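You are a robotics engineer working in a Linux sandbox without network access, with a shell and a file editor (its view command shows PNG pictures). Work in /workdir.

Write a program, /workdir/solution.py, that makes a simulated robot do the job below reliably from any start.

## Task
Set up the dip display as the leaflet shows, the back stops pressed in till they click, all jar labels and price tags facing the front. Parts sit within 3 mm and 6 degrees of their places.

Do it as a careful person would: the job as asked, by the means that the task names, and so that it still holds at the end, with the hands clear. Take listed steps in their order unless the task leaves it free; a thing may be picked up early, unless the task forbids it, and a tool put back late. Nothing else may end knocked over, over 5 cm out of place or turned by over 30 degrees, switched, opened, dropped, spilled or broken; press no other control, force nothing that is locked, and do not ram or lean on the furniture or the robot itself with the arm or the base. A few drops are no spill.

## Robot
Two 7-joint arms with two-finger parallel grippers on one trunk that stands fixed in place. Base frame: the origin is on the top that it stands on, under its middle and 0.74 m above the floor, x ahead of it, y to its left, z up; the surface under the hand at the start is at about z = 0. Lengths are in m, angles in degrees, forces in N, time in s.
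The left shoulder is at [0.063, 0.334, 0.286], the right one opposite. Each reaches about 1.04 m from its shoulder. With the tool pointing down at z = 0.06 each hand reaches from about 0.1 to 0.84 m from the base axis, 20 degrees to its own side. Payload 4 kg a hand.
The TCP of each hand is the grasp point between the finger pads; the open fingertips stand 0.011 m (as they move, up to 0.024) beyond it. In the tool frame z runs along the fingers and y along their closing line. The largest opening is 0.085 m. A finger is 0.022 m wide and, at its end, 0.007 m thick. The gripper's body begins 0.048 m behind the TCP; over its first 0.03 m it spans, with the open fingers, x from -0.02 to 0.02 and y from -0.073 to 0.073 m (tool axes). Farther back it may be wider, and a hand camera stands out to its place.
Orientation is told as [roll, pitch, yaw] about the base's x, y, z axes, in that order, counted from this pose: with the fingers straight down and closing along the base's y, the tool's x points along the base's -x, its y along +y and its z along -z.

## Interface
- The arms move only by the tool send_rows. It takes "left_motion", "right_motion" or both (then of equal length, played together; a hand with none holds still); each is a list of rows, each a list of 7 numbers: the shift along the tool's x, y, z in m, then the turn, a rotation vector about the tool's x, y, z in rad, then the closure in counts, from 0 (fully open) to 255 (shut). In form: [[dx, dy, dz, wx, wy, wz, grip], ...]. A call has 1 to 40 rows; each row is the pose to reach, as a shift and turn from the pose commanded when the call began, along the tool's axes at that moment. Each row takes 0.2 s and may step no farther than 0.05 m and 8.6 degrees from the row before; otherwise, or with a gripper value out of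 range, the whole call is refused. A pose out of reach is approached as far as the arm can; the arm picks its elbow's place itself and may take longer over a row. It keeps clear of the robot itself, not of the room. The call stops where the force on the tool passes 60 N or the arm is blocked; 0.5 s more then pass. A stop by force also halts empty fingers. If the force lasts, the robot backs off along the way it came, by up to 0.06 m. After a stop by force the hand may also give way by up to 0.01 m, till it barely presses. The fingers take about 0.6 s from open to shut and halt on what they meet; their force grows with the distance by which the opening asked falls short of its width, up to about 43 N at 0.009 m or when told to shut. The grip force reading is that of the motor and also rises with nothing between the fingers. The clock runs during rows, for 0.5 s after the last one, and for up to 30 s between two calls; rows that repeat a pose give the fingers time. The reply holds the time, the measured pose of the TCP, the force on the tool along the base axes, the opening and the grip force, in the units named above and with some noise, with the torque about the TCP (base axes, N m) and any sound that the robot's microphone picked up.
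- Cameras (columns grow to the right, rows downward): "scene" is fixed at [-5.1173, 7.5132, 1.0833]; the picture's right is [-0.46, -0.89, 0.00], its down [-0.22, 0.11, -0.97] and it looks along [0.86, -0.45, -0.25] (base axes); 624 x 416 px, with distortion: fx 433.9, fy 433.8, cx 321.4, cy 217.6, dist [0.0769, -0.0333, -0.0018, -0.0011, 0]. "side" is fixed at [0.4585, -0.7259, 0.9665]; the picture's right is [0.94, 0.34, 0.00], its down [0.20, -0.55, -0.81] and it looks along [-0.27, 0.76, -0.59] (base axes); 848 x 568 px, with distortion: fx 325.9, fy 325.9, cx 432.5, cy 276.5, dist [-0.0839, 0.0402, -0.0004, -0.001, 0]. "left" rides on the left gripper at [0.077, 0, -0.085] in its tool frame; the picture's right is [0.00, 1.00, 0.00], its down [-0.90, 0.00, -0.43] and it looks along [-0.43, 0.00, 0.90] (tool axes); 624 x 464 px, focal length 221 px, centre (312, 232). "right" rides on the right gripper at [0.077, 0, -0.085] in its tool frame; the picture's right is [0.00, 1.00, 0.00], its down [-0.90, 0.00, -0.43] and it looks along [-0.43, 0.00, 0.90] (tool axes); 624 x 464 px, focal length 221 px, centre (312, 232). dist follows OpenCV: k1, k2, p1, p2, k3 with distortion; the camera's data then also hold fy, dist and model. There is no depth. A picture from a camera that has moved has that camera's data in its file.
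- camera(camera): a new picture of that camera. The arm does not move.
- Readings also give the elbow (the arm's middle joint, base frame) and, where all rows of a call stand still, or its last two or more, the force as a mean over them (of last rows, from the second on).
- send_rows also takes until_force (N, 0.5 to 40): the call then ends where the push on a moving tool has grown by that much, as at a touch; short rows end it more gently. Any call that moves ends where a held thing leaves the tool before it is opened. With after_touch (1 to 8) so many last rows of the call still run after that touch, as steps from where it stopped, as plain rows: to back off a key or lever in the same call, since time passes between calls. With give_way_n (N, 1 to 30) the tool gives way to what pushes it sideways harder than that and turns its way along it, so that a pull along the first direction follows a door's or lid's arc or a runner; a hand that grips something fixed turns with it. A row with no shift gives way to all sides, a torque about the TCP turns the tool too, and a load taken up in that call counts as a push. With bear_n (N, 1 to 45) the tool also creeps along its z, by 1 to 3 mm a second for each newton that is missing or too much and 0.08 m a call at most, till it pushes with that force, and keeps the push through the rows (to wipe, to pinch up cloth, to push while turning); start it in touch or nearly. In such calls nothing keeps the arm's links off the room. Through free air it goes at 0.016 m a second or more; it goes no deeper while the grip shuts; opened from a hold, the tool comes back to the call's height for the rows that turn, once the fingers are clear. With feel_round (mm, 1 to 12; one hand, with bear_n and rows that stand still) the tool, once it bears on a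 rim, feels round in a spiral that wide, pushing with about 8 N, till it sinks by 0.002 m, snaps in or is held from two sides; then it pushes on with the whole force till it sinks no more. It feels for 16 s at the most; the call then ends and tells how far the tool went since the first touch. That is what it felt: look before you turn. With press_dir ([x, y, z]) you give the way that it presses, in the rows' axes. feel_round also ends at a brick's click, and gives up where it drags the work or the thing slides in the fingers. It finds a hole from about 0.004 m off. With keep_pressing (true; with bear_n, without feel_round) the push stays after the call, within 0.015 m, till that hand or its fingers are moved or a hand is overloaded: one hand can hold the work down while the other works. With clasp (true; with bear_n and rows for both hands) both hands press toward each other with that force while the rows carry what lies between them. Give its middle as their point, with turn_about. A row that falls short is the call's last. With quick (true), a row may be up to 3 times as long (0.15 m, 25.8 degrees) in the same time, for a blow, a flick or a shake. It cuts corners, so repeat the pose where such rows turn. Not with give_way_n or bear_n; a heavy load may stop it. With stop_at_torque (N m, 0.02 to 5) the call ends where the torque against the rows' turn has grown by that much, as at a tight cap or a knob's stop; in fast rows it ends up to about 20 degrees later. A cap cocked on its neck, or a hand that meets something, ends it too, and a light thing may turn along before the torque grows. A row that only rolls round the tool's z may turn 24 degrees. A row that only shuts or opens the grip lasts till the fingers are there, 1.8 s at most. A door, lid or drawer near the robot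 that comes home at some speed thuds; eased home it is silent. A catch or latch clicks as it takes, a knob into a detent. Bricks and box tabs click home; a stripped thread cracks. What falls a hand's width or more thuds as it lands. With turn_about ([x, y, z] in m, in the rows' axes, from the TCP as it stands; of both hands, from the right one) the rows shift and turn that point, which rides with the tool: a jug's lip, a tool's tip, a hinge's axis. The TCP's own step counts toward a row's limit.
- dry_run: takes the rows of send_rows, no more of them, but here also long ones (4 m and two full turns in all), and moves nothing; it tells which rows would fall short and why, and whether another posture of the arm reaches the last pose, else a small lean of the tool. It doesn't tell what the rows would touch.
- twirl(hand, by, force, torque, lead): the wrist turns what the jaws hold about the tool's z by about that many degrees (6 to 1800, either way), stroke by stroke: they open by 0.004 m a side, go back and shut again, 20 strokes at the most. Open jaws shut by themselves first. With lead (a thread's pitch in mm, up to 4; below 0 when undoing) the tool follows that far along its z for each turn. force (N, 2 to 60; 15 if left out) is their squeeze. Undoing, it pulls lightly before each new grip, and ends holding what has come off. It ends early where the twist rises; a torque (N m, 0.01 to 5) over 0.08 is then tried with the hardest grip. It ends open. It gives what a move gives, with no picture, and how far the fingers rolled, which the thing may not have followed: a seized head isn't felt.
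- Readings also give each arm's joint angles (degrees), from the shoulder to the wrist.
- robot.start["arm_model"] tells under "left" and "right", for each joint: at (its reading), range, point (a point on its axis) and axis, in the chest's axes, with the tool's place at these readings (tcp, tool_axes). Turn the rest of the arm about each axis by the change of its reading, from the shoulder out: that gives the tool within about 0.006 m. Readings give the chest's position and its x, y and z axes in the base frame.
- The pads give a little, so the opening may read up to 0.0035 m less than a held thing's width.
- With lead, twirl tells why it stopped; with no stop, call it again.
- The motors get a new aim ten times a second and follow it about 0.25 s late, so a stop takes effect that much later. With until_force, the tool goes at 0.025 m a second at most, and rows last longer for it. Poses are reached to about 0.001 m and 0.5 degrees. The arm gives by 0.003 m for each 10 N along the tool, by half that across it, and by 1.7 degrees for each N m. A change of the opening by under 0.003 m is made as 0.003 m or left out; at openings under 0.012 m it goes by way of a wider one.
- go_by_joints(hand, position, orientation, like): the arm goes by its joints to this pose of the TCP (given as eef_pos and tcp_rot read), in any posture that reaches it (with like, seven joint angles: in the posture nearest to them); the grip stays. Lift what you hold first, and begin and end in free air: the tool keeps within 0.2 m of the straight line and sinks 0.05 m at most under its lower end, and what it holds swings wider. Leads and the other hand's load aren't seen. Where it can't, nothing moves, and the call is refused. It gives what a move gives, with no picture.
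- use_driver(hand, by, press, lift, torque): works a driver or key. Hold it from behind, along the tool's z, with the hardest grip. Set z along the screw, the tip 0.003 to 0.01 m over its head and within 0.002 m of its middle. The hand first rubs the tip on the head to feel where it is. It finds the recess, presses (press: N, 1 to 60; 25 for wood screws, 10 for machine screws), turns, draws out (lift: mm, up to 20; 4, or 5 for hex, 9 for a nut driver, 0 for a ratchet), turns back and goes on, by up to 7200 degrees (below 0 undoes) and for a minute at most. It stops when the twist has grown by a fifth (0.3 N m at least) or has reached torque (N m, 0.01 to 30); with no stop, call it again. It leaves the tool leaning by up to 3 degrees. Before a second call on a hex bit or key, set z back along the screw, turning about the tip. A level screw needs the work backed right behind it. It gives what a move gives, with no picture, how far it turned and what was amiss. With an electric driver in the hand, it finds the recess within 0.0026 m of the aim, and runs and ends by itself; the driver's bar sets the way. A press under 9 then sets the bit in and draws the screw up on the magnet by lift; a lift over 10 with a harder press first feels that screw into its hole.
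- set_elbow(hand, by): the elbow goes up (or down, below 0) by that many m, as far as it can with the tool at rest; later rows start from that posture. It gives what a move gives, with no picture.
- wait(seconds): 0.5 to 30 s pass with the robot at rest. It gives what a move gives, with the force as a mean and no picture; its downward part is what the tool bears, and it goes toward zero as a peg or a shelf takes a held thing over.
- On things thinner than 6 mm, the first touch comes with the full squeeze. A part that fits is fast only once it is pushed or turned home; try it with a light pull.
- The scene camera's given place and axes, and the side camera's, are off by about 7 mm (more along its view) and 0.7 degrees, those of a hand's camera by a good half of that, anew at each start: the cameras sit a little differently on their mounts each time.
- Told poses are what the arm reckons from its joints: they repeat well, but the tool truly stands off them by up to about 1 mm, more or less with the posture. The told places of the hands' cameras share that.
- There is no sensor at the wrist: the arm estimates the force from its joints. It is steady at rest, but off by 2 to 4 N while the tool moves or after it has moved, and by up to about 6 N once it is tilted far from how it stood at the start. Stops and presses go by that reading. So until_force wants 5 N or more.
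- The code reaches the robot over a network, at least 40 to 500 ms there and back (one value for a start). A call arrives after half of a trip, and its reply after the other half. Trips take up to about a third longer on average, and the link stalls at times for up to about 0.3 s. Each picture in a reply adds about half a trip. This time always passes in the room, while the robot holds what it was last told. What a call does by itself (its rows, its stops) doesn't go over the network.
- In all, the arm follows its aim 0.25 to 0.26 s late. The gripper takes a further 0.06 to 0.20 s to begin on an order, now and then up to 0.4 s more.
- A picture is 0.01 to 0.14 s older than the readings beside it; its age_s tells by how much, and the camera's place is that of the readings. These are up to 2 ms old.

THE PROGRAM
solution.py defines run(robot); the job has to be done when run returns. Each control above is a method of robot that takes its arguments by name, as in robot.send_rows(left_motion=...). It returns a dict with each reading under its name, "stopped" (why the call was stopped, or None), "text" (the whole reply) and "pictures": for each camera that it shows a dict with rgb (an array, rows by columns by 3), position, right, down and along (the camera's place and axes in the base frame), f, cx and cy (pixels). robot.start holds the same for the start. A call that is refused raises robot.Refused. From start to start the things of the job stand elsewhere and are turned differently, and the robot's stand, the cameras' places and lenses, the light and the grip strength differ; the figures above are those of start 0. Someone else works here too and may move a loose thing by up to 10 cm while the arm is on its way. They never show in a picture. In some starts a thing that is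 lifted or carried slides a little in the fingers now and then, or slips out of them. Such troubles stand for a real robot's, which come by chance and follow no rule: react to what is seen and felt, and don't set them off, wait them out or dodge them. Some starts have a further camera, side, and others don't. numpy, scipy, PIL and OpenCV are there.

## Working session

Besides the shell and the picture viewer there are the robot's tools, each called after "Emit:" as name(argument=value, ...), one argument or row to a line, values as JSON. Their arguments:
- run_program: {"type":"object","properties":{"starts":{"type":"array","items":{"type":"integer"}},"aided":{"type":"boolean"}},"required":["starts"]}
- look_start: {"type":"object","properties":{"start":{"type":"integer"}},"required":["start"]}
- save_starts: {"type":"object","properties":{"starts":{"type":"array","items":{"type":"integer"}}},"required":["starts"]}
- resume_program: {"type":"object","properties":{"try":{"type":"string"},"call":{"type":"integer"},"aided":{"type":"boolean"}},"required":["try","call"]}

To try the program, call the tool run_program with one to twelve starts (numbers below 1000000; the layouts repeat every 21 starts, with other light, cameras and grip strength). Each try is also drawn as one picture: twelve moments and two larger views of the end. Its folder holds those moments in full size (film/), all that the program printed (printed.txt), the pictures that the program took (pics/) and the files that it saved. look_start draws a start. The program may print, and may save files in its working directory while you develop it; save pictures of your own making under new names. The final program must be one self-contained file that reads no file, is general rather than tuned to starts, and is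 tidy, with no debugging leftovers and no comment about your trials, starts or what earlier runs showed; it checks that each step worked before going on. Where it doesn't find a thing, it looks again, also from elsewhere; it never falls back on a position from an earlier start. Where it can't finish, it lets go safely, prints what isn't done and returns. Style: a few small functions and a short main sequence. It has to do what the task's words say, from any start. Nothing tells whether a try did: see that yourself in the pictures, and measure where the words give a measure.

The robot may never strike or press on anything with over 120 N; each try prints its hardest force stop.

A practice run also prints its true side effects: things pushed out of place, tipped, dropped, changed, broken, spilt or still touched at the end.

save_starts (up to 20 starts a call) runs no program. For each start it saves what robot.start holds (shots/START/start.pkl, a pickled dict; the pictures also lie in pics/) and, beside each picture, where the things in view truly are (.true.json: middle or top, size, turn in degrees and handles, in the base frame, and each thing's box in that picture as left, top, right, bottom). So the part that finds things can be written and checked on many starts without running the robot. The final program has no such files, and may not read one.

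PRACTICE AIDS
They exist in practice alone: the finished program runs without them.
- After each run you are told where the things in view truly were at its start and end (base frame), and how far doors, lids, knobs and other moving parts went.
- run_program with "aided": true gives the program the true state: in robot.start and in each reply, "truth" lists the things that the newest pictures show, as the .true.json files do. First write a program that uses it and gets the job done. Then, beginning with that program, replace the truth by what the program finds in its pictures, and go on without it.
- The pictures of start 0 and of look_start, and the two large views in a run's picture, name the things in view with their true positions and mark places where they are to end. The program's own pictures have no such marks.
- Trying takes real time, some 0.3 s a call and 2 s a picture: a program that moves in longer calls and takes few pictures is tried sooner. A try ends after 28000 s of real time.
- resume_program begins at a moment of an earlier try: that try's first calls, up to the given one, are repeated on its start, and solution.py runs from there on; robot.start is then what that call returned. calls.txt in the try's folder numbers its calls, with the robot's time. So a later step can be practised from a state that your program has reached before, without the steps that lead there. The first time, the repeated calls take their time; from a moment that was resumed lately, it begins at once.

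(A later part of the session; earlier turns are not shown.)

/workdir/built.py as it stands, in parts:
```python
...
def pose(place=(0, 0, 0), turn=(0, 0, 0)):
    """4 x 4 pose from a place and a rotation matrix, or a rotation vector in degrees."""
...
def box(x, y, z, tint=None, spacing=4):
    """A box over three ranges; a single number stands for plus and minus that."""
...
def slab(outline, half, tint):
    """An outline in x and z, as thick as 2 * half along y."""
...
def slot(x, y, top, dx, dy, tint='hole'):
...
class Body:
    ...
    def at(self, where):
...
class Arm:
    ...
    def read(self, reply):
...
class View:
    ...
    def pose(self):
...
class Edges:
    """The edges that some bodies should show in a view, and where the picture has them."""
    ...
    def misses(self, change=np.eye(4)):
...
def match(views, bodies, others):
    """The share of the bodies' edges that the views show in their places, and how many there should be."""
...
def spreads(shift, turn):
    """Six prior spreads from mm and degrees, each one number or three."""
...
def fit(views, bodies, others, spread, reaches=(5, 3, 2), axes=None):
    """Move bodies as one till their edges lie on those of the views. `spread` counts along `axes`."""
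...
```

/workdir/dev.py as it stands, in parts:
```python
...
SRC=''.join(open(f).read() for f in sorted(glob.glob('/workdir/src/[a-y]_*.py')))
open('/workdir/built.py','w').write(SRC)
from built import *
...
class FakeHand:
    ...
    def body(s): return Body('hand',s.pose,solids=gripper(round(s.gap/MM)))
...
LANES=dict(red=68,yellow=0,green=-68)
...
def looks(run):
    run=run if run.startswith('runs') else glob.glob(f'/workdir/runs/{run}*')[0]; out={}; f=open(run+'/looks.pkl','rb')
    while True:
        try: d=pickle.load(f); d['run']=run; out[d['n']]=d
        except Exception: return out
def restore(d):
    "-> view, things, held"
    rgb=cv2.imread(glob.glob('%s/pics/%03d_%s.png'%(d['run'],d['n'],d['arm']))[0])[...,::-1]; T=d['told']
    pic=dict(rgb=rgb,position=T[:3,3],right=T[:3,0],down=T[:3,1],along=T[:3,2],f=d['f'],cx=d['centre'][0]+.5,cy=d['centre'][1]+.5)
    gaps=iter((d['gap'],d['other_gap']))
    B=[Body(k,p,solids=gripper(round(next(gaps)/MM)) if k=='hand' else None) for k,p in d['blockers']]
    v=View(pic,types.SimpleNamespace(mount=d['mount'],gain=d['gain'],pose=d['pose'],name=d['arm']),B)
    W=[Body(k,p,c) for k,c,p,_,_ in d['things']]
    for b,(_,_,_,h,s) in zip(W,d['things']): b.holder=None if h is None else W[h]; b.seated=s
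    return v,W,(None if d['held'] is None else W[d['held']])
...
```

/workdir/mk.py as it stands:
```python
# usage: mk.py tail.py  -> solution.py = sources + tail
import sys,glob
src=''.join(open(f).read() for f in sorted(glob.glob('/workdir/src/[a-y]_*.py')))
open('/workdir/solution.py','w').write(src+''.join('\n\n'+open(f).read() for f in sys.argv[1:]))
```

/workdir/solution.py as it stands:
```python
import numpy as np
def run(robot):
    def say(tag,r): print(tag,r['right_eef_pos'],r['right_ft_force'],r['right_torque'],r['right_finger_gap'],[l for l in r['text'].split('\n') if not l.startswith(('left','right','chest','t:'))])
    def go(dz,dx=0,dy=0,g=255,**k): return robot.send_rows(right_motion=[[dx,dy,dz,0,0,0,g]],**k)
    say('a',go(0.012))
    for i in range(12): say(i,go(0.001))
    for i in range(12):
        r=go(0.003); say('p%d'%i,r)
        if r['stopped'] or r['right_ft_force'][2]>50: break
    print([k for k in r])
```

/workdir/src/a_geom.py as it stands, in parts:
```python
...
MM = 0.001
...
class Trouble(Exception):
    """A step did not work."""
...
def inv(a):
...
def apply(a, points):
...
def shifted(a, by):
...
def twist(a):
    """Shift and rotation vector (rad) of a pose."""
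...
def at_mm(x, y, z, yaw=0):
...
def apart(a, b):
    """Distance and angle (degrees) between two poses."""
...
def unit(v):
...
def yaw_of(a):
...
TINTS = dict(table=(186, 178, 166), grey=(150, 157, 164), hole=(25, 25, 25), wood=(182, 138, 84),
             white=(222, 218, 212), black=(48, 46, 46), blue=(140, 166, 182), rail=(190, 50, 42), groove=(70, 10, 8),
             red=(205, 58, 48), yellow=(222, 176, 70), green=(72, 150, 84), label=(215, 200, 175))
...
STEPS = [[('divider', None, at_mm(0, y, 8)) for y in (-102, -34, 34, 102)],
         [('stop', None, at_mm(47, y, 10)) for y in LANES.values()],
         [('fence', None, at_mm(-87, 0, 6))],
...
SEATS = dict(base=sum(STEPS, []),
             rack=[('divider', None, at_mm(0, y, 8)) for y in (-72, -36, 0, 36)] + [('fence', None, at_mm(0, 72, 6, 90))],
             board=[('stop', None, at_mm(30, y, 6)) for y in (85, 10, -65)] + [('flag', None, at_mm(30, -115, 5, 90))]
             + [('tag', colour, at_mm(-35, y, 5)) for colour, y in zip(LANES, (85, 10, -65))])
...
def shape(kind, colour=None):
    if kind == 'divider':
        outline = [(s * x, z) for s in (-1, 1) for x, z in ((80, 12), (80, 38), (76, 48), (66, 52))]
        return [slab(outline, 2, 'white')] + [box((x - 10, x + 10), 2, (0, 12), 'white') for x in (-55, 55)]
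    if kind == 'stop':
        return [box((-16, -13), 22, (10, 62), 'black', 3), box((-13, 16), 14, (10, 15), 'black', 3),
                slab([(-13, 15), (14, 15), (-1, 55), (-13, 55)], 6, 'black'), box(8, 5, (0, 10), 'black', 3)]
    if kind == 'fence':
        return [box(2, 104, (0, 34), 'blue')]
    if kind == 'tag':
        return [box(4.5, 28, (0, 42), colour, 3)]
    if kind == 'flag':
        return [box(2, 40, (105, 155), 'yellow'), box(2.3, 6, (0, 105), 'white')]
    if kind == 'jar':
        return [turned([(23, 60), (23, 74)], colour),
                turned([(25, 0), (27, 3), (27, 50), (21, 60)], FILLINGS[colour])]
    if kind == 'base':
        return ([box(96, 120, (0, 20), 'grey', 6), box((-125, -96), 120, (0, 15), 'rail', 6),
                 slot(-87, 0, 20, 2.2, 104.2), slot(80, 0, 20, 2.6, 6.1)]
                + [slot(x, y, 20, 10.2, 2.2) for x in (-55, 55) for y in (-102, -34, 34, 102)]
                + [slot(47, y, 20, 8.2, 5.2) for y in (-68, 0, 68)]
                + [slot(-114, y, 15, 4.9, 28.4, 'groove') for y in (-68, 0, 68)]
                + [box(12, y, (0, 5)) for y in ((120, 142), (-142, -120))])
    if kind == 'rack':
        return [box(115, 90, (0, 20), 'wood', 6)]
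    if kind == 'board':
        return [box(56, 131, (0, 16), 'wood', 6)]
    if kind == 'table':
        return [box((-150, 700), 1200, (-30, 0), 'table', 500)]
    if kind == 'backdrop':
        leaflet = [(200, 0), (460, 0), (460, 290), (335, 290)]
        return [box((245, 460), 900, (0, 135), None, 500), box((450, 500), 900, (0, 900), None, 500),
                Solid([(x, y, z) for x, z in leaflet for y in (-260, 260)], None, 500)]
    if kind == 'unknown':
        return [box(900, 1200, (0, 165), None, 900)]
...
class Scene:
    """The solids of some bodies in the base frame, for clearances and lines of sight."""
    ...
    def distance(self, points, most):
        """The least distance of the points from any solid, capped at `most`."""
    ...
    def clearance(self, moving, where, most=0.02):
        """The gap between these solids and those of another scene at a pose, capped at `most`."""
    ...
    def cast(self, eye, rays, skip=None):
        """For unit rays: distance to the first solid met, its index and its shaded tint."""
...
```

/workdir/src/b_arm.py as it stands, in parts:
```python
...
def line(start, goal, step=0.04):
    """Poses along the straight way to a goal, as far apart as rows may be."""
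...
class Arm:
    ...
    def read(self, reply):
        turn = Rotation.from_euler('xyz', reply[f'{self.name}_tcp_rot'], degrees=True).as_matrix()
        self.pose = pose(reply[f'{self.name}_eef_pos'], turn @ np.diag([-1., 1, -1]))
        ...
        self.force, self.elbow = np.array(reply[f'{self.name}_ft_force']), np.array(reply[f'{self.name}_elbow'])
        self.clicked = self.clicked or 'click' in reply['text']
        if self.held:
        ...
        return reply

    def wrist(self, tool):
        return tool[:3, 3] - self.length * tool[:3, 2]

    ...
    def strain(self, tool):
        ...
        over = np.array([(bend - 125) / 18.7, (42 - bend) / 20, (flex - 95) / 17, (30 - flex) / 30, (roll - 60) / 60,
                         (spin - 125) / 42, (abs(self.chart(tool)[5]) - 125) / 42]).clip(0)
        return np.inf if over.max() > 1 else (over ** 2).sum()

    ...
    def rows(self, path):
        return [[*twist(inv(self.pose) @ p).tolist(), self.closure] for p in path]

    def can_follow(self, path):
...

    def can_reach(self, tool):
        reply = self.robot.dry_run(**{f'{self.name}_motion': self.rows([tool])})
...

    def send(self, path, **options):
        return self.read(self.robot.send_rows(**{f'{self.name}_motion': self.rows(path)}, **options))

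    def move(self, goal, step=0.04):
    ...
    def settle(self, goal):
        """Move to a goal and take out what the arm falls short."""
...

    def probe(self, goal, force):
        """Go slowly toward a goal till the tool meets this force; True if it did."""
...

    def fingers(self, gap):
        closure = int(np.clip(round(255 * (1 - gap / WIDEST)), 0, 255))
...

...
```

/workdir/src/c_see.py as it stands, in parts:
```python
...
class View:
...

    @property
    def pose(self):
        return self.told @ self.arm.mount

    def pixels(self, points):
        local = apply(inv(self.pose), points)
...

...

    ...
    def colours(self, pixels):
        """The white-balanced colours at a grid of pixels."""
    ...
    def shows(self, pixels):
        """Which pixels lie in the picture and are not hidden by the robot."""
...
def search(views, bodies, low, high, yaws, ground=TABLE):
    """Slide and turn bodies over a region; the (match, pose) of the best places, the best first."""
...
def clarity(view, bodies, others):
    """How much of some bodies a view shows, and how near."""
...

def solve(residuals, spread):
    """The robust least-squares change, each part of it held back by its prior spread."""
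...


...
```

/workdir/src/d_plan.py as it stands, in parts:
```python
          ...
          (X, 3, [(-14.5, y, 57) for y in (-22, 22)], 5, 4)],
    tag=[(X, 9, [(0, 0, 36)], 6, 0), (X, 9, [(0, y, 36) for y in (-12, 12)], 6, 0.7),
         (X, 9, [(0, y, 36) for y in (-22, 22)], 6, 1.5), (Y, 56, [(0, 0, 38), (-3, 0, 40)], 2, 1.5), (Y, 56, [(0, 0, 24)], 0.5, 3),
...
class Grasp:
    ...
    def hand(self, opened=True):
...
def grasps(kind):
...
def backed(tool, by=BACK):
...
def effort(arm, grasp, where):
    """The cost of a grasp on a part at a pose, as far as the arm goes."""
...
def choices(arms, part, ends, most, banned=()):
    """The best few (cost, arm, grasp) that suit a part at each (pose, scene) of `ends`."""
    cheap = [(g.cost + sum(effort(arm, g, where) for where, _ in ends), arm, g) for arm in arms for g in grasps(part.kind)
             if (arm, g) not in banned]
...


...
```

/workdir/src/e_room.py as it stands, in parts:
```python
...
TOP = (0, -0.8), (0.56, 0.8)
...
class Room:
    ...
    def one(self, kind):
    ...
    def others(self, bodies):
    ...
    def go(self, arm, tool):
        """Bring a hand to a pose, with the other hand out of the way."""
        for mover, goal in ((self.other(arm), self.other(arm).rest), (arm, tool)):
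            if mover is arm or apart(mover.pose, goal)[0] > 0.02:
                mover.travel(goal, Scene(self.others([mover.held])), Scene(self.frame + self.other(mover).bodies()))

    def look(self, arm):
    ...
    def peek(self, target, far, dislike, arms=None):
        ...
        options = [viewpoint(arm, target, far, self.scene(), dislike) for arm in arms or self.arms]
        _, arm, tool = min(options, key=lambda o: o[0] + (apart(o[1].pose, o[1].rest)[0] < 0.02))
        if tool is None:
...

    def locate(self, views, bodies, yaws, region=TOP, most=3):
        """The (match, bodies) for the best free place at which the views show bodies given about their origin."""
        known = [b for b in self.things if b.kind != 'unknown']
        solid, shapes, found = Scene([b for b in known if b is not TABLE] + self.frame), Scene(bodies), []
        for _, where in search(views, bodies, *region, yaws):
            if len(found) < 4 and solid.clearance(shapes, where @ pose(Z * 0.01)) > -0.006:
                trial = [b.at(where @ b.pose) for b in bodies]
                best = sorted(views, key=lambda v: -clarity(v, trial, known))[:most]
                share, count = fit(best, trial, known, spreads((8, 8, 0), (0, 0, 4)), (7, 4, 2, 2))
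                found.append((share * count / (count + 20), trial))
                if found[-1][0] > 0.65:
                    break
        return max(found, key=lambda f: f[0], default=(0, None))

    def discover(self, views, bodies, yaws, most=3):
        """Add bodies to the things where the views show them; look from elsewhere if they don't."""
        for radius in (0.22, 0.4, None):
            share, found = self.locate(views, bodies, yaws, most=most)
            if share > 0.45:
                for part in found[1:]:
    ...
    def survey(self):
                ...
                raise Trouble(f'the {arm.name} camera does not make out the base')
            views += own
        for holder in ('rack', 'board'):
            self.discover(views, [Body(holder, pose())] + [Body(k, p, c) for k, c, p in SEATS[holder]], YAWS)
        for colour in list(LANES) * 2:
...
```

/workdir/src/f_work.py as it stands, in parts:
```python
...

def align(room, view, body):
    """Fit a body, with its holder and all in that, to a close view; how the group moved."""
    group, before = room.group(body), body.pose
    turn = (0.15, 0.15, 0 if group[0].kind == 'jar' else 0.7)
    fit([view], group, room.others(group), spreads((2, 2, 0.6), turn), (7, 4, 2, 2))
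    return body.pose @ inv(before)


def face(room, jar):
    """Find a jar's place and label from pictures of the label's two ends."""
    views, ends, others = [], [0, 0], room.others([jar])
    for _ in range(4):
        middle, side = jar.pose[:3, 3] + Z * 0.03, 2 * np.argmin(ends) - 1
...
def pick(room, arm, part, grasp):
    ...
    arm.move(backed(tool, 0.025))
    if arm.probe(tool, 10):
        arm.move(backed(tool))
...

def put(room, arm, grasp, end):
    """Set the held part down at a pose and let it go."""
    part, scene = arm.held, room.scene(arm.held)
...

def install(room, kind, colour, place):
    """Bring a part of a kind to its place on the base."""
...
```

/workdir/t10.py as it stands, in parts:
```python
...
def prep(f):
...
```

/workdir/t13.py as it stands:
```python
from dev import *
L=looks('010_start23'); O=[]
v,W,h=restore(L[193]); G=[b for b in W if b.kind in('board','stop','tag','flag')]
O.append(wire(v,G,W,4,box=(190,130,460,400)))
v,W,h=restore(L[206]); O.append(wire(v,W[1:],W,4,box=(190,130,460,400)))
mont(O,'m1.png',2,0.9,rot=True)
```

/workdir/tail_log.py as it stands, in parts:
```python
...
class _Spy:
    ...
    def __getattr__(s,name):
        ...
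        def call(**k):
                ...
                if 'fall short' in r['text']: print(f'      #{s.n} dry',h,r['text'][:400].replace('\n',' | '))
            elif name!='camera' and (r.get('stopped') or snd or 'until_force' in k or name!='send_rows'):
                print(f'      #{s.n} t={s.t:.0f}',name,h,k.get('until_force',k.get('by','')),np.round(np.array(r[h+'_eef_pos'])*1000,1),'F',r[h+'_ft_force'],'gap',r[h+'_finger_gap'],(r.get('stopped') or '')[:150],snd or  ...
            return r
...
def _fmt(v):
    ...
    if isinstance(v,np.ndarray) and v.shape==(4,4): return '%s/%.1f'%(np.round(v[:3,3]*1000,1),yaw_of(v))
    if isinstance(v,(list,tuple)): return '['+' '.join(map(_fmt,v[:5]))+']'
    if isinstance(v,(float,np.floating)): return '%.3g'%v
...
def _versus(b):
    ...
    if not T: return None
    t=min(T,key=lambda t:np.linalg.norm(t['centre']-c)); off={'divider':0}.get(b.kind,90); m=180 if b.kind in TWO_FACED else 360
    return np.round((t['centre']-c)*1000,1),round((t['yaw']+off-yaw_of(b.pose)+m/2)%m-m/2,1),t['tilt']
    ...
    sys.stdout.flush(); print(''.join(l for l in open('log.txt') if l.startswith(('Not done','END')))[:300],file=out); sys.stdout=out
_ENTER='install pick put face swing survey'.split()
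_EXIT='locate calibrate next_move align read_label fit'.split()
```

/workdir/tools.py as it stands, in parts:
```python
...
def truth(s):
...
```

View /workdir/m1.png

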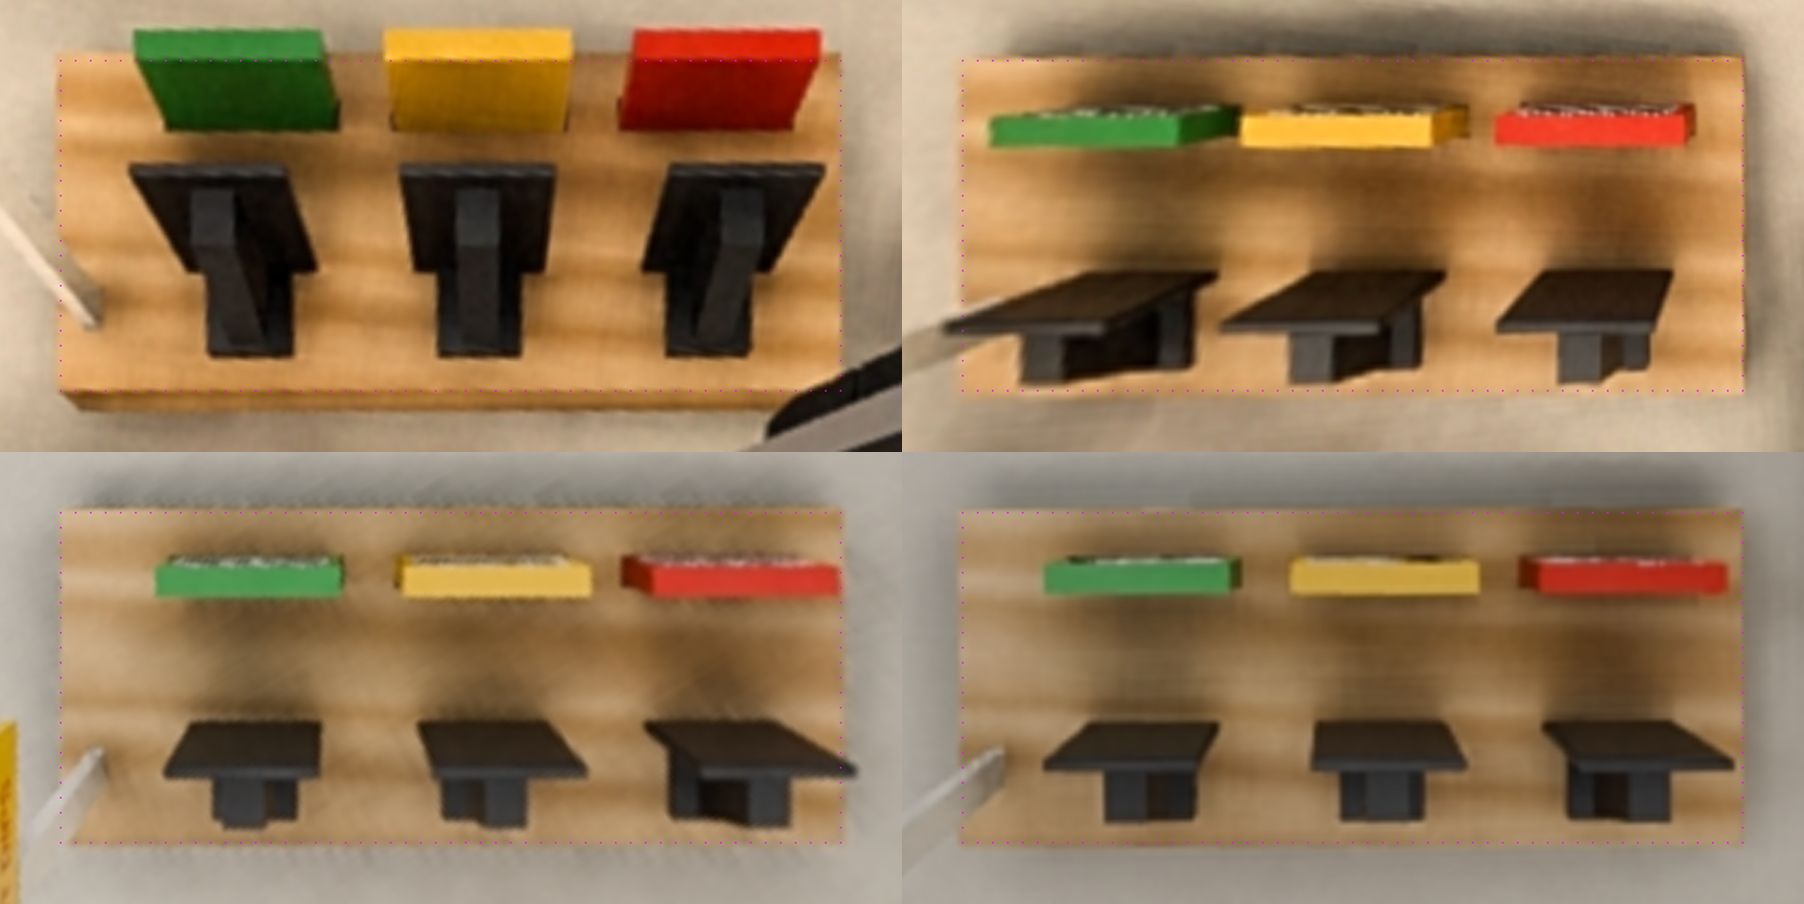

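```bash
cd /workdir && ls runs/010_start23/pics | grep png | tr '\n' ' '; grep -n camera runs/010_start23/calls.txt | tail -5
```

```text
000_left.png 000_right.png 000_scene.png 000_side.png 012_left.png 015_left.png 019_left.png 025_right.png 028_right.png 032_right.png 036_right.png 043_right.png 053_right.png 058_right.png 063_right.png 071_left.png 076_left.png 080_left.png 083_left.png 087_left.png 096_left.png 104_left.png 110_left.png 122_left.png 127_left.png 135_left.png 142_left.png 153_left.png 158_left.png 166_left.png 173_left.png 183_left.png 189_left.png 196_left.png 203_left.png 214_left.png 224_right.png 231_right.png 238_right.png 174:174 260.7 s camera
184:184 272.4 s camera
193:193 290.2 s camera
200:200 298.0 s camera
206:206 305.8 s camera
```

```bash
cd /workdir && python - <<'E'
s=open('dev.py').read()
s=s.replace("d['run']=run; out[d['n']]=d","d['run']=run; d['file']=F[len(out)]; out[d['n']]=d")
s=s.replace("out={}; f=open(run+'/looks.pkl','rb')","out={}; f=open(run+'/looks.pkl','rb')\n    F=sorted((x for x in glob.glob(run+'/pics/*.png') if '/000_' not in x),key=lambda x:int(x.split('/')[-1].split('_')[0]))")
s=s.replace("glob.glob('%s/pics/%03d_%s.png'%(d['run'],d['n'],d['arm']))[0]","d['file']")
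open('dev.py','w').write(s)
E
OMP_NUM_THREADS=1 python t13.py
```

```text
(no output)
```

View /workdir/m1.png

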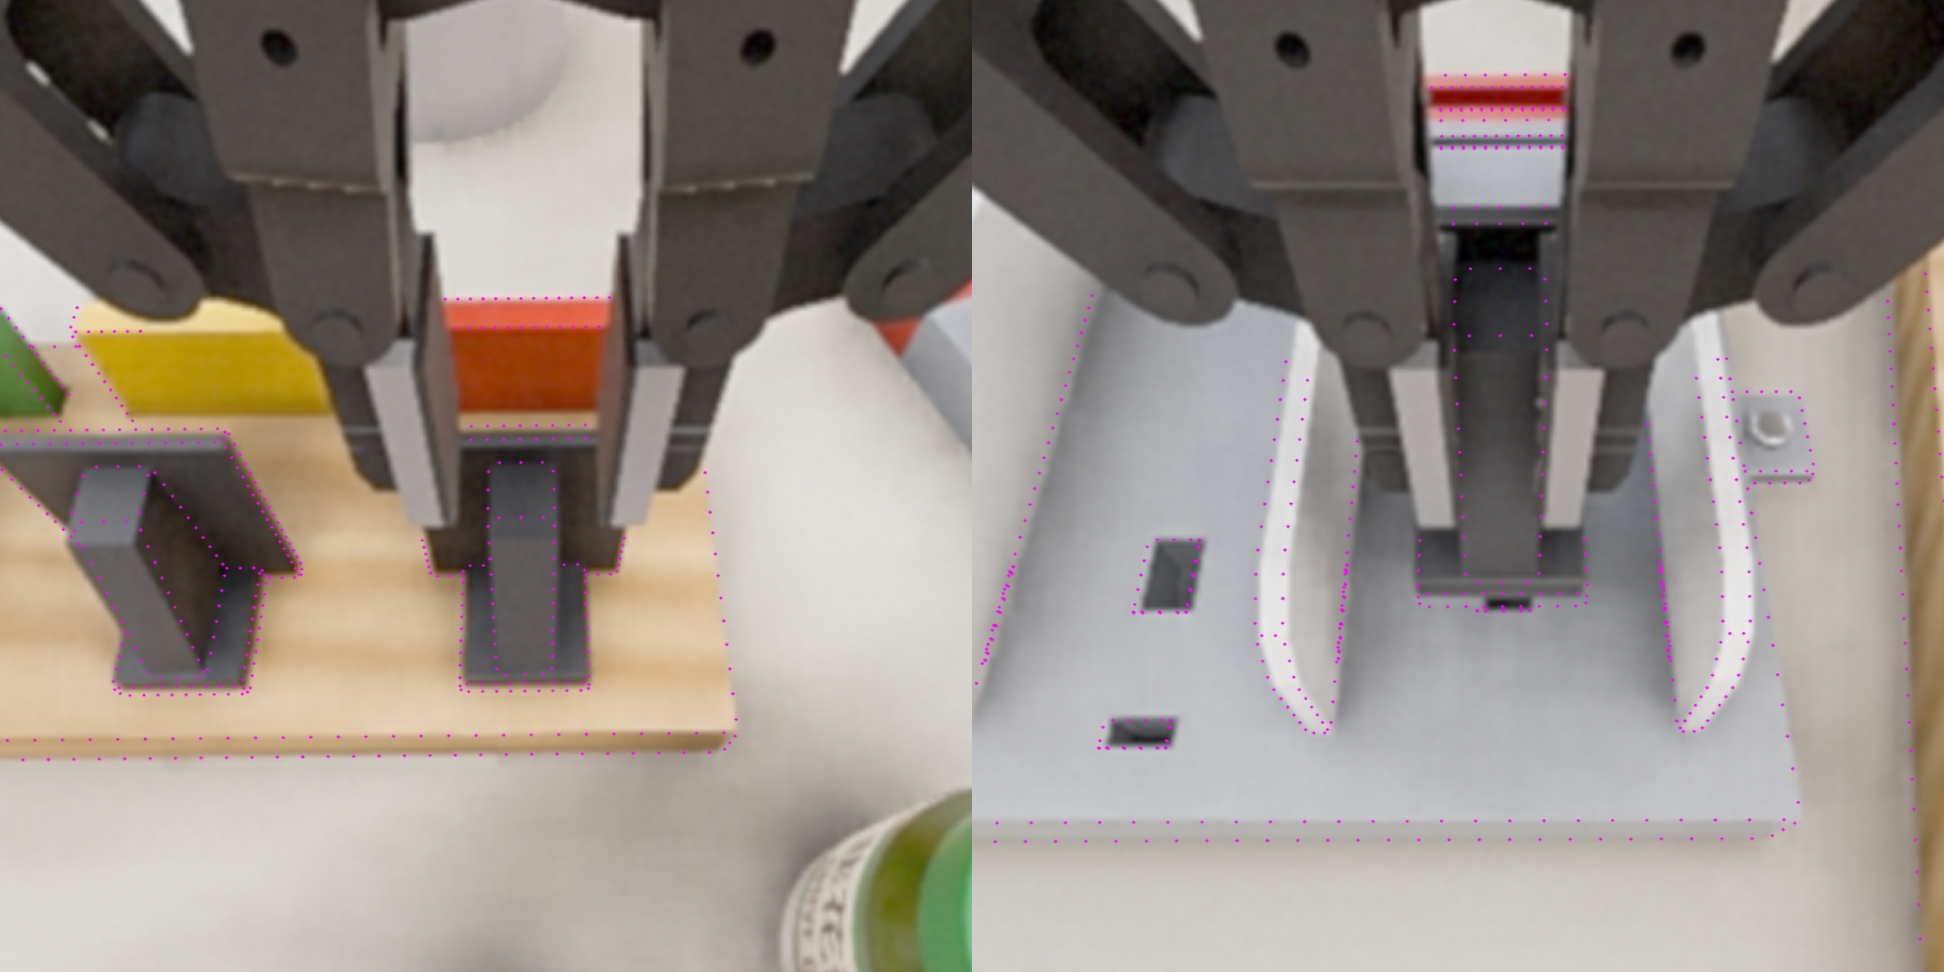

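```bash
cd /workdir && cat > t14.py <<'E'
from dev import *
from t10 import prep
import built
data=[]
for f in ('runs/009_start21/views.pkl','runs/009_start39/views.pkl'):
    W,V,g=prep(f); data+=[(v,W) for v in V if v.tag in('board','jars','cal')]
L=looks('010_start23')
for n in (193,200,206,90,118,174): v,W,h=restore(L[n]); data.append((v,W))
def tune(kinds,P,make,steps=(1,.5,.25)):
    D=[]
    for v,W in data:
        G=[b.at(b.pose.copy()) for b in W if b.kind in kinds and b.pose[2,3]<0.02]; O=[b for b in W if b.kind not in kinds]
        if match([v],G,O)[1]>250: D.append((v,G,O))
    def score(P,refit=False):
        S=make(P); tot=0;n=0
        for v,G,O in D:
            for b in G: b.solids=S.get(b.kind,b.solids)
            if refit: fit([v],G,O,spreads((2,2,.5),(.1,.1,.7)),(3,2))
            e=Edges(v,G,O,3); tot+=np.exp(-e.misses()**2/(2*.6**2)).sum(); n+=e.expected
        return tot/n
    for st in steps:
        best=score(P,True)
        for k in P:
            for sg in (1,-1):
                while True:
                    Q=dict(P); Q[k]+=sg*st; s=score(Q)
                    if s>best+2e-4: P,best=Q,s
                    else: break
        print(len(D),round(best,3),P,flush=True)
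if 'board' in sys.argv: tune(('board','stop','tag','flag'),dict(bx=55,by=130,bz=18,fy=14,fz=16.,fx=16,py=22,px=-16,pt=3,pz=62),
  lambda p:dict(board=[box(p['bx'],p['by'],(0,p['bz']),'wood',6)],stop=[box((p['px'],p['px']+p['pt']),p['py'],(p['bz']-6,p['pz']),'black',3),box((-13,p['fx']),p['fy'],(p['bz']-6,p['fz']),'black',3),slab([(-13,p['fz']),(14,p['fz']),(2,54),(-13,54)],6,'black')]))
if 'base' in sys.argv: tune(('base',),dict(x0=-96,x1=96,y=120,r0=-125,rz=15,ry=120,fs=2.2,fl=104.2,gx=2.6,gy=6.1,dx=10.2,dy=2.2,sx=8.2,sy=5.2,tx=4.9,ty=28.4,tc=-114,sc=47,gc=80,fc=-87),
  lambda p:dict(base=[box((p['x0'],p['x1']),p['y'],(0,20),'grey',6),box((p['r0'],p['x0']),p['ry'],(0,p['rz']),'rail',6),slot(p['fc'],0,20,p['fs'],p['fl']),slot(p['gc'],0,20,p['gx'],p['gy'])]
   +[slot(x,y,20,p['dx'],p['dy']) for x in (-55,55) for y in (-102,-34,34,102)]+[slot(p['sc'],y,20,p['sx'],p['sy']) for y in (-68,0,68)]+[slot(p['tc'],y,p['rz'],p['tx'],p['ty'],'groove') for y in (-68,0,68)]+[box(12,y,(0,5)) for y in ((120,142),(-142,-120))]),(.5,.25))
E
(OMP_NUM_THREADS=1 python t14.py board > o1.txt 2>&1 & OMP_NUM_THREADS=1 python t14.py base > o2.txt 2>&1; wait); cat o1.txt o2.txt
```

```text
Traceback (most recent call last):
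  File "/workdir/t14.py", line 1, in <module>
    from dev import *
  File "/workdir/dev.py", line 6, in <module>
    TOOL_DOWN=np.diag([-1.,1,-1])
              ^^
NameError: name 'np' is not defined
31 0.871 {'x0': -96, 'x1': 96, 'y': 120, 'r0': -125, 'rz': 15, 'ry': 120, 'fs': 2.2, 'fl': 104.2, 'gx': 2.6, 'gy': 6.1, 'dx': 10.2, 'dy': 2.2, 'sx': 8.2, 'sy': 5.2, 'tx': 4.9, 'ty': 28.4, 'tc': -114, 'sc': 47, 'gc': 80, 'fc': -87}
31 0.875 {'x0': -96, 'x1': 96.25, 'y': 120.25, 'r0': -124.75, 'rz': 15, 'ry': 119.75, 'fs': 2.2, 'fl': 104.45, 'gx': 2.6, 'gy': 6.1, 'dx': 9.95, 'dy': 2.2, 'sx': 8.2, 'sy': 5.2, 'tx': 4.9, 'ty': 28.15, 'tc': -114, 'sc': 47, 'gc': 80, 'fc': -87}
```

```bash
cd /workdir && python - <<'E'
s=open('dev.py').read()
s=s.replace("open('/workdir/built.py','w').write(SRC)","import os\nif open('/workdir/built.py').read()!=SRC:\n    open(f'/workdir/b{os.getpid()}.tmp','w').write(SRC); os.replace(f'/workdir/b{os.getpid()}.tmp','/workdir/built.py')")
open('dev.py','w').write(s)
E
OMP_NUM_THREADS=1 python t14.py board
```

```text
16 0.711 {'bx': 55, 'by': 130, 'bz': 18, 'fy': 14, 'fz': 17.0, 'fx': 15, 'py': 22, 'px': -16, 'pt': 3, 'pz': 62}
16 0.727 {'bx': 55.5, 'by': 130, 'bz': 18.5, 'fy': 14, 'fz': 17.0, 'fx': 15, 'py': 21.5, 'px': -16, 'pt': 3, 'pz': 61.5}
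16 0.744 {'bx': 55.5, 'by': 130, 'bz': 18.25, 'fy': 13.75, 'fz': 18.0, 'fx': 15, 'py': 21.5, 'px': -16, 'pt': 3, 'pz': 61.5}
```

```bash
cd /workdir && python - <<'E'
def sub(f,*pairs):
    s=open(f).read()
    for a,b in zip(pairs[::2],pairs[1::2]):
        assert a in s,(f,a); s=s.replace(a,b)
    open(f,'w').write(s)
open('ed.py','w').write('''def sub(f,*pairs):
    s=open(f).read()
    for a,b in zip(pairs[::2],pairs[1::2]):
        assert a in s,(f,a); s=s.replace(a,b)
    open(f,'w').write(s)
def cut(f,a,b,new):
    s=open(f).read(); i=s.index(a); j=s.index(b,i+1) if b else len(s); open(f,'w').write(s[:i]+new+s[j:])
''')
from ed import *
sub('src/a_geom.py',"box(56, 131, (0, 16), 'wood', 6)","box(55, 130, (0, 18), 'wood', 6)",
"""[box((-16, -13), 22, (10, 62), 'black', 3), box((-13, 16), 14, (10, 15), 'black', 3),
                slab([(-13, 15), (14, 15), (-1, 55), (-13, 55)], 6, 'black'), box(8, 5, (0, 10), 'black', 3)]""",
"""[box((-16, -13), 21.8, (12, 62), 'black', 3), box((-13, 15.5), 14, (12, 17), 'black', 3),
                slab([(-13, 17), (14, 17), (2, 54), (-13, 54)], 6, 'black'), box(8, 5, (0, 12), 'black', 3)]""",
"at_mm(47, y, 10)","at_mm(47, y, 8)")
sub('src/b_arm.py','''        return [[*twist(inv(self.pose) @ p).tolist(), self.closure] for p in path]
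''','''        """Rows along a path; their turns go on past half a turn."""
        rows, turn = [], np.zeros(3)
        for six in (twist(inv(self.pose) @ p) for p in path):
            turns = six[3:], six[3:] - 2 * np.pi * unit(six[3:] + 1e-12)
            turn = min(turns, key=lambda t: np.linalg.norm(t - turn))
            rows.append([*six[:3].tolist(), *turn.tolist(), self.closure])
        return rows
''',
"'click' in reply['text']","any(sound in reply['text'] for sound in ('snap', 'click'))",
"(spin - 125) / 42, (abs","(spin - 125) / 42, (abs",
"return np.inf if over.max() > 1 else (over ** 2).sum()","return np.inf if over.max() > 1 else (over ** 2).sum() + max(0, 80 - bend) / 100")
cut('src/b_arm.py','    def probe(','    def fingers(','''    def nudge(self, by):
        """Shift the commanded pose, which differs from the measured one while the tool bears on something."""
        return self.send(line(self.pose, shifted(self.pose, by)) or [self.pose])

    def probe(self, goal, force):
        """Go slowly toward a goal till the tool meets this force; how far short it ended."""
        stopped = self.send(line(self.pose, goal, 0.005) or [goal], until_force=force)['stopped']
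        short = apart(self.pose, goal)[0]
        if short > 0.002 and not stopped:
            self.nudge(self.pose[:3, 3] - goal[:3, 3])
        return short

''')
cut('src/b_arm.py','    def can_reach(','    def send(','')
sub('src/c_see.py','''def solve(''','''def colour_of(views, body, others):
    """Which of the lanes' colours the top of a jar or a tag has."""
    top, scene, hue = apply(body.pose, Z * body.solids[0].corners[:, 2].max()), Scene(others), np.zeros(3)
    for view in views:
        sight, pixel = top - view.pose[:3, 3], view.pixels(top[None, None])
        if view.shows(pixel) and scene.cast(view.pose[:3, 3], unit(sight)[None])[0] > np.linalg.norm(sight):
            hue += np.log(view.colours(pixel)[0, 0].clip(1)) / (sight @ sight)
    return max(LANES, key=lambda c: unit(np.log(TINTS[c]) - np.log(TINTS[c]).mean()) @ hue)


def solve(''')
cut('src/e_room.py','    def locate(','    def discover(','''    def locate(self, views, bodies, yaws, region=TOP, most=3):
        """The (match, bodies) for the best free place at which the views show bodies given about their origin."""
        known = [b for b in self.things if b.kind != 'unknown']
        taken, found = Scene(known + self.frame), []
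        middles = np.array([apply(b.pose, b.solids[0].corners.mean(0)) for b in bodies])
        for _, where in search(views, bodies, *region, yaws):
            trial = [b.at(where @ b.pose) for b in bodies]
            if (len(found) < 4 and taken.distance(apply(where, middles), 0.01) > 0.005
                    and (not trial[0].colour or trial[0].colour == colour_of(views, trial[0], known))):
                best = sorted(views, key=lambda v: -clarity(v, trial, known))[:most]
                share, count = fit(best, trial, known, spreads((8, 8, 0), (0, 0, 4)), (7, 4, 2, 2))
                found.append((share * count / (count + 20), trial))
                if found[-1][0] > 0.6:
                    break
        return max(found, key=lambda f: f[0], default=(0, None))

''')
sub('src/e_room.py',"            views += own\n","            views += own\n        self.one('backdrop').pose = base.pose\n","if share > 0.45:","if share > 0.4:")
sub('src/d_plan.py',"    tag=[(X, 9,","    press=[(Y, 0, [(2, 0, 54)], 0, 0), (X, 0, [(-2, 0, 54)], 0, 0)],\n    tag=[(X, 9,",
"cheap = [(g.cost + sum(","cheap = [(g.cost + arm.idle + sum(")
sub('src/b_arm.py','''    def wrist(self''','''    @property
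    def idle(self):
        return apart(self.pose, self.rest)[0] < 0.02

    def wrist(self''')
sub('src/e_room.py',"if mover is arm or apart(mover.pose, goal)[0] > 0.02:","if mover is arm or not mover.idle:","o[0] + (apart(o[1].pose, o[1].rest)[0] < 0.02)","o[0] + o[1].idle")
cut('src/f_work.py','def align(','def face(','''def align(room, view, body):
    """Fit a body, with its holder and all in that, to a close view; how the group moved."""
    group, before = room.group(body), body.pose
    level = pose(group[0].pose[:3, 3] * [1, 1, 0], Z * yaw_of(group[0].pose)) @ inv(group[0].pose)
    for member in group:
        member.pose = level @ member.pose
    turn = (0.15, 0.15, 0 if group[0].kind == 'jar' else 0.7)
    fit([view], group, room.others(group), spreads((2, 2, 0.6), turn), (7, 4, 2, 2))
    return body.pose @ inv(before)


''')
sub('src/f_work.py',"if arm.probe(tool, 10):","if arm.probe(tool, 10) > 0.003:")
cut('src/f_work.py','def put(','def install(','''def put(room, arm, grasp, end, beyond):
    """Set the held part down at a pose, feeling for its seat up to `beyond` that, and let it go."""
    part, scene = arm.held, room.scene(arm.held)
    holder = next((b for b in room.things if b.kind in SEATS and Scene([b]).distance(end[None, :3, 3], 0.01) < MM), None)
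    rise = next((h for h in np.arange(0.02, 0.09, 0.005)
                 if scene.clearance(Scene([part.at(pose())]), shifted(end, Z * h)) > 0.007), 0.09)
    room.go(arm, shifted(end @ arm.grasp, Z * rise))
    view = room.look(arm)
    if holder:
        end = align(room, view, holder) @ end
    tool, arm.clicked = end @ arm.grasp, False
    for dx, dy in ((0, 0), (0, 1), (0, -1), (1, 0), (-1, 0)):
        aim = shifted(tool, end[:3, :3] @ [dx * 0.002, dy * 0.002, 0])
        arm.settle(shifted(aim, Z * rise))
        arm.probe(shifted(aim, -Z * beyond), 15)
        rise = arm.pose[2, 3] - tool[2, 3] + 0.004
        if rise < 0.008:
            break
        arm.move(shifted(arm.pose, Z * 0.004))
    else:
        raise Trouble(f'the {part} does not go in')
    arm.held, part.pose, part.holder = None, end, holder
    arm.fingers(grasp.opening)
    arm.move(backed(arm.pose), 0.015)
    room.look(arm)


def press(room, stop):
    """Press a back stop straight down with the closed fingertips till it clicks."""
    scene = room.scene()
    tools = [(effort(arm, g, stop.pose) + arm.idle, arm, g) for arm in room.arms for g in grasps('press')]
    for cost, arm, grasp in sorted(tools, key=lambda t: t[0]):
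        tool = stop.pose @ grasp.pose
        if cost < 4 and min(scene.clearance(grasp.hand(False), shifted(tool, Z * h)) for h in (0.006, 0.03)) > 0.0015:
            break
    else:
        raise Trouble('no hand can press the stop')
    room.go(arm, shifted(tool, Z * 0.03))
    arm.fingers(0)
    align(room, room.look(arm), stop)
    tool = stop.pose @ grasp.pose
    arm.settle(shifted(tool, Z * 0.01))
    free, sunk, arm.clicked = arm.force, np.zeros(3), False
    arm.probe(shifted(tool, -Z * 0.01), 10)
    while not arm.clicked and np.linalg.norm(arm.force) < 53 and sunk[2] > -0.06:
        push = arm.force - free
        step = np.r_[push[:2] * 0.0002, -0.005 if push[2] < 30 else -0.002]
        sunk += step
        if arm.nudge(step)['stopped']:
            sunk *= 0
            break
    arm.nudge(Z * 0.002 - sunk)
    arm.move(shifted(tool, Z * 0.03))
    if not arm.clicked:
        raise Trouble('the stop does not click')


''')
sub('src/f_work.py',"        put(room, arm, grasp, end)\n","        put(room, arm, grasp, end, 0 if MM < apart(end, goal)[0] < 0.02 else 0.012)\n",
"            if kind == 'tag':","            if kind == 'stop' and not arm.clicked:\n                press(room, part)\n            if kind == 'tag':")
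sub('tail_log.py',"align read_label fit'","align read_label'","'install pick put face swing survey'","'install pick put face swing survey press'","{'divider':0}.get(b.kind,90)","dict(fence=0,flag=0).get(b.kind,90)",
"or name!='send_rows'):","or name!='send_rows' or abs(r[h+'_ft_force'][2])>9):","(r.get('stopped') or '')[:150]","re.sub('the force on the tool changed.*','touch',r.get('stopped') or '')[:150]",
"'['+' '.join(map(_fmt,v[:5]))+']'","'['+' '.join(map(_fmt,v[:1] if v and isinstance(v[0],(Body,View)) else v[:5]))+']'")
E
grep -n "yaw" dev.py | head -3; python mk.py tail_log.py && python -c "import solution" && python - <<'E'
from tools import *
for t in truth(0): print(t['name'],t['yaw'],t['size'])
E
```

```text
18:    def P(t): return pose([*t['centre'][:2],t['foot_top_z'][0]],Z*(t['yaw']+90))
19:    f=g('front fence')[0]; rack=pose([*f['centre'][:2],0],Z*f['yaw'])@pose([0,-0.072,0]); W.append(Body('rack',rack))
21:    f=g('flag')[0]; board=pose([*f['centre'][:2],0],Z*f['yaw'])@pose([-0.030,0.115,0]); W.append(Body('board',board))
back stop -82.0 [0.044, 0.032, 0.062]
front fence 6.0 [0.208, 0.004, 0.034]
green chive dip jar -116.0 [0.054, 0.054, 0.074]
green chive dip jar -31.0 [0.054, 0.054, 0.074]
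green price tag -82.0 [0.056, 0.009, 0.042]
lane divider -84.0 [0.004, 0.16, 0.052]
lane divider -84.0 [0.004, 0.16, 0.052]
lane divider -84.0 [0.004, 0.16, 0.052]
lane divider -84.0 [0.004, 0.16, 0.052]
offer flag 8.0 [0.08, 0.005, 0.155]
red bean curd jar -21.0 [0.054, 0.054, 0.074]
red bean curd jar -130.0 [0.054, 0.054, 0.074]
red price tag -82.0 [0.056, 0.009, 0.042]
yellow price tag -82.0 [0.056, 0.009, 0.042]
yellow sesame dip jar -65.0 [0.054, 0.054, 0.074]
yellow sesame dip jar -123.0 [0.054, 0.054, 0.074]
```

```bash
cd /workdir && sed -i 's/dict(fence=0,flag=0).get(b.kind,90)/90/' tail_log.py && python mk.py tail_log.py
```

```text
(no output)
```

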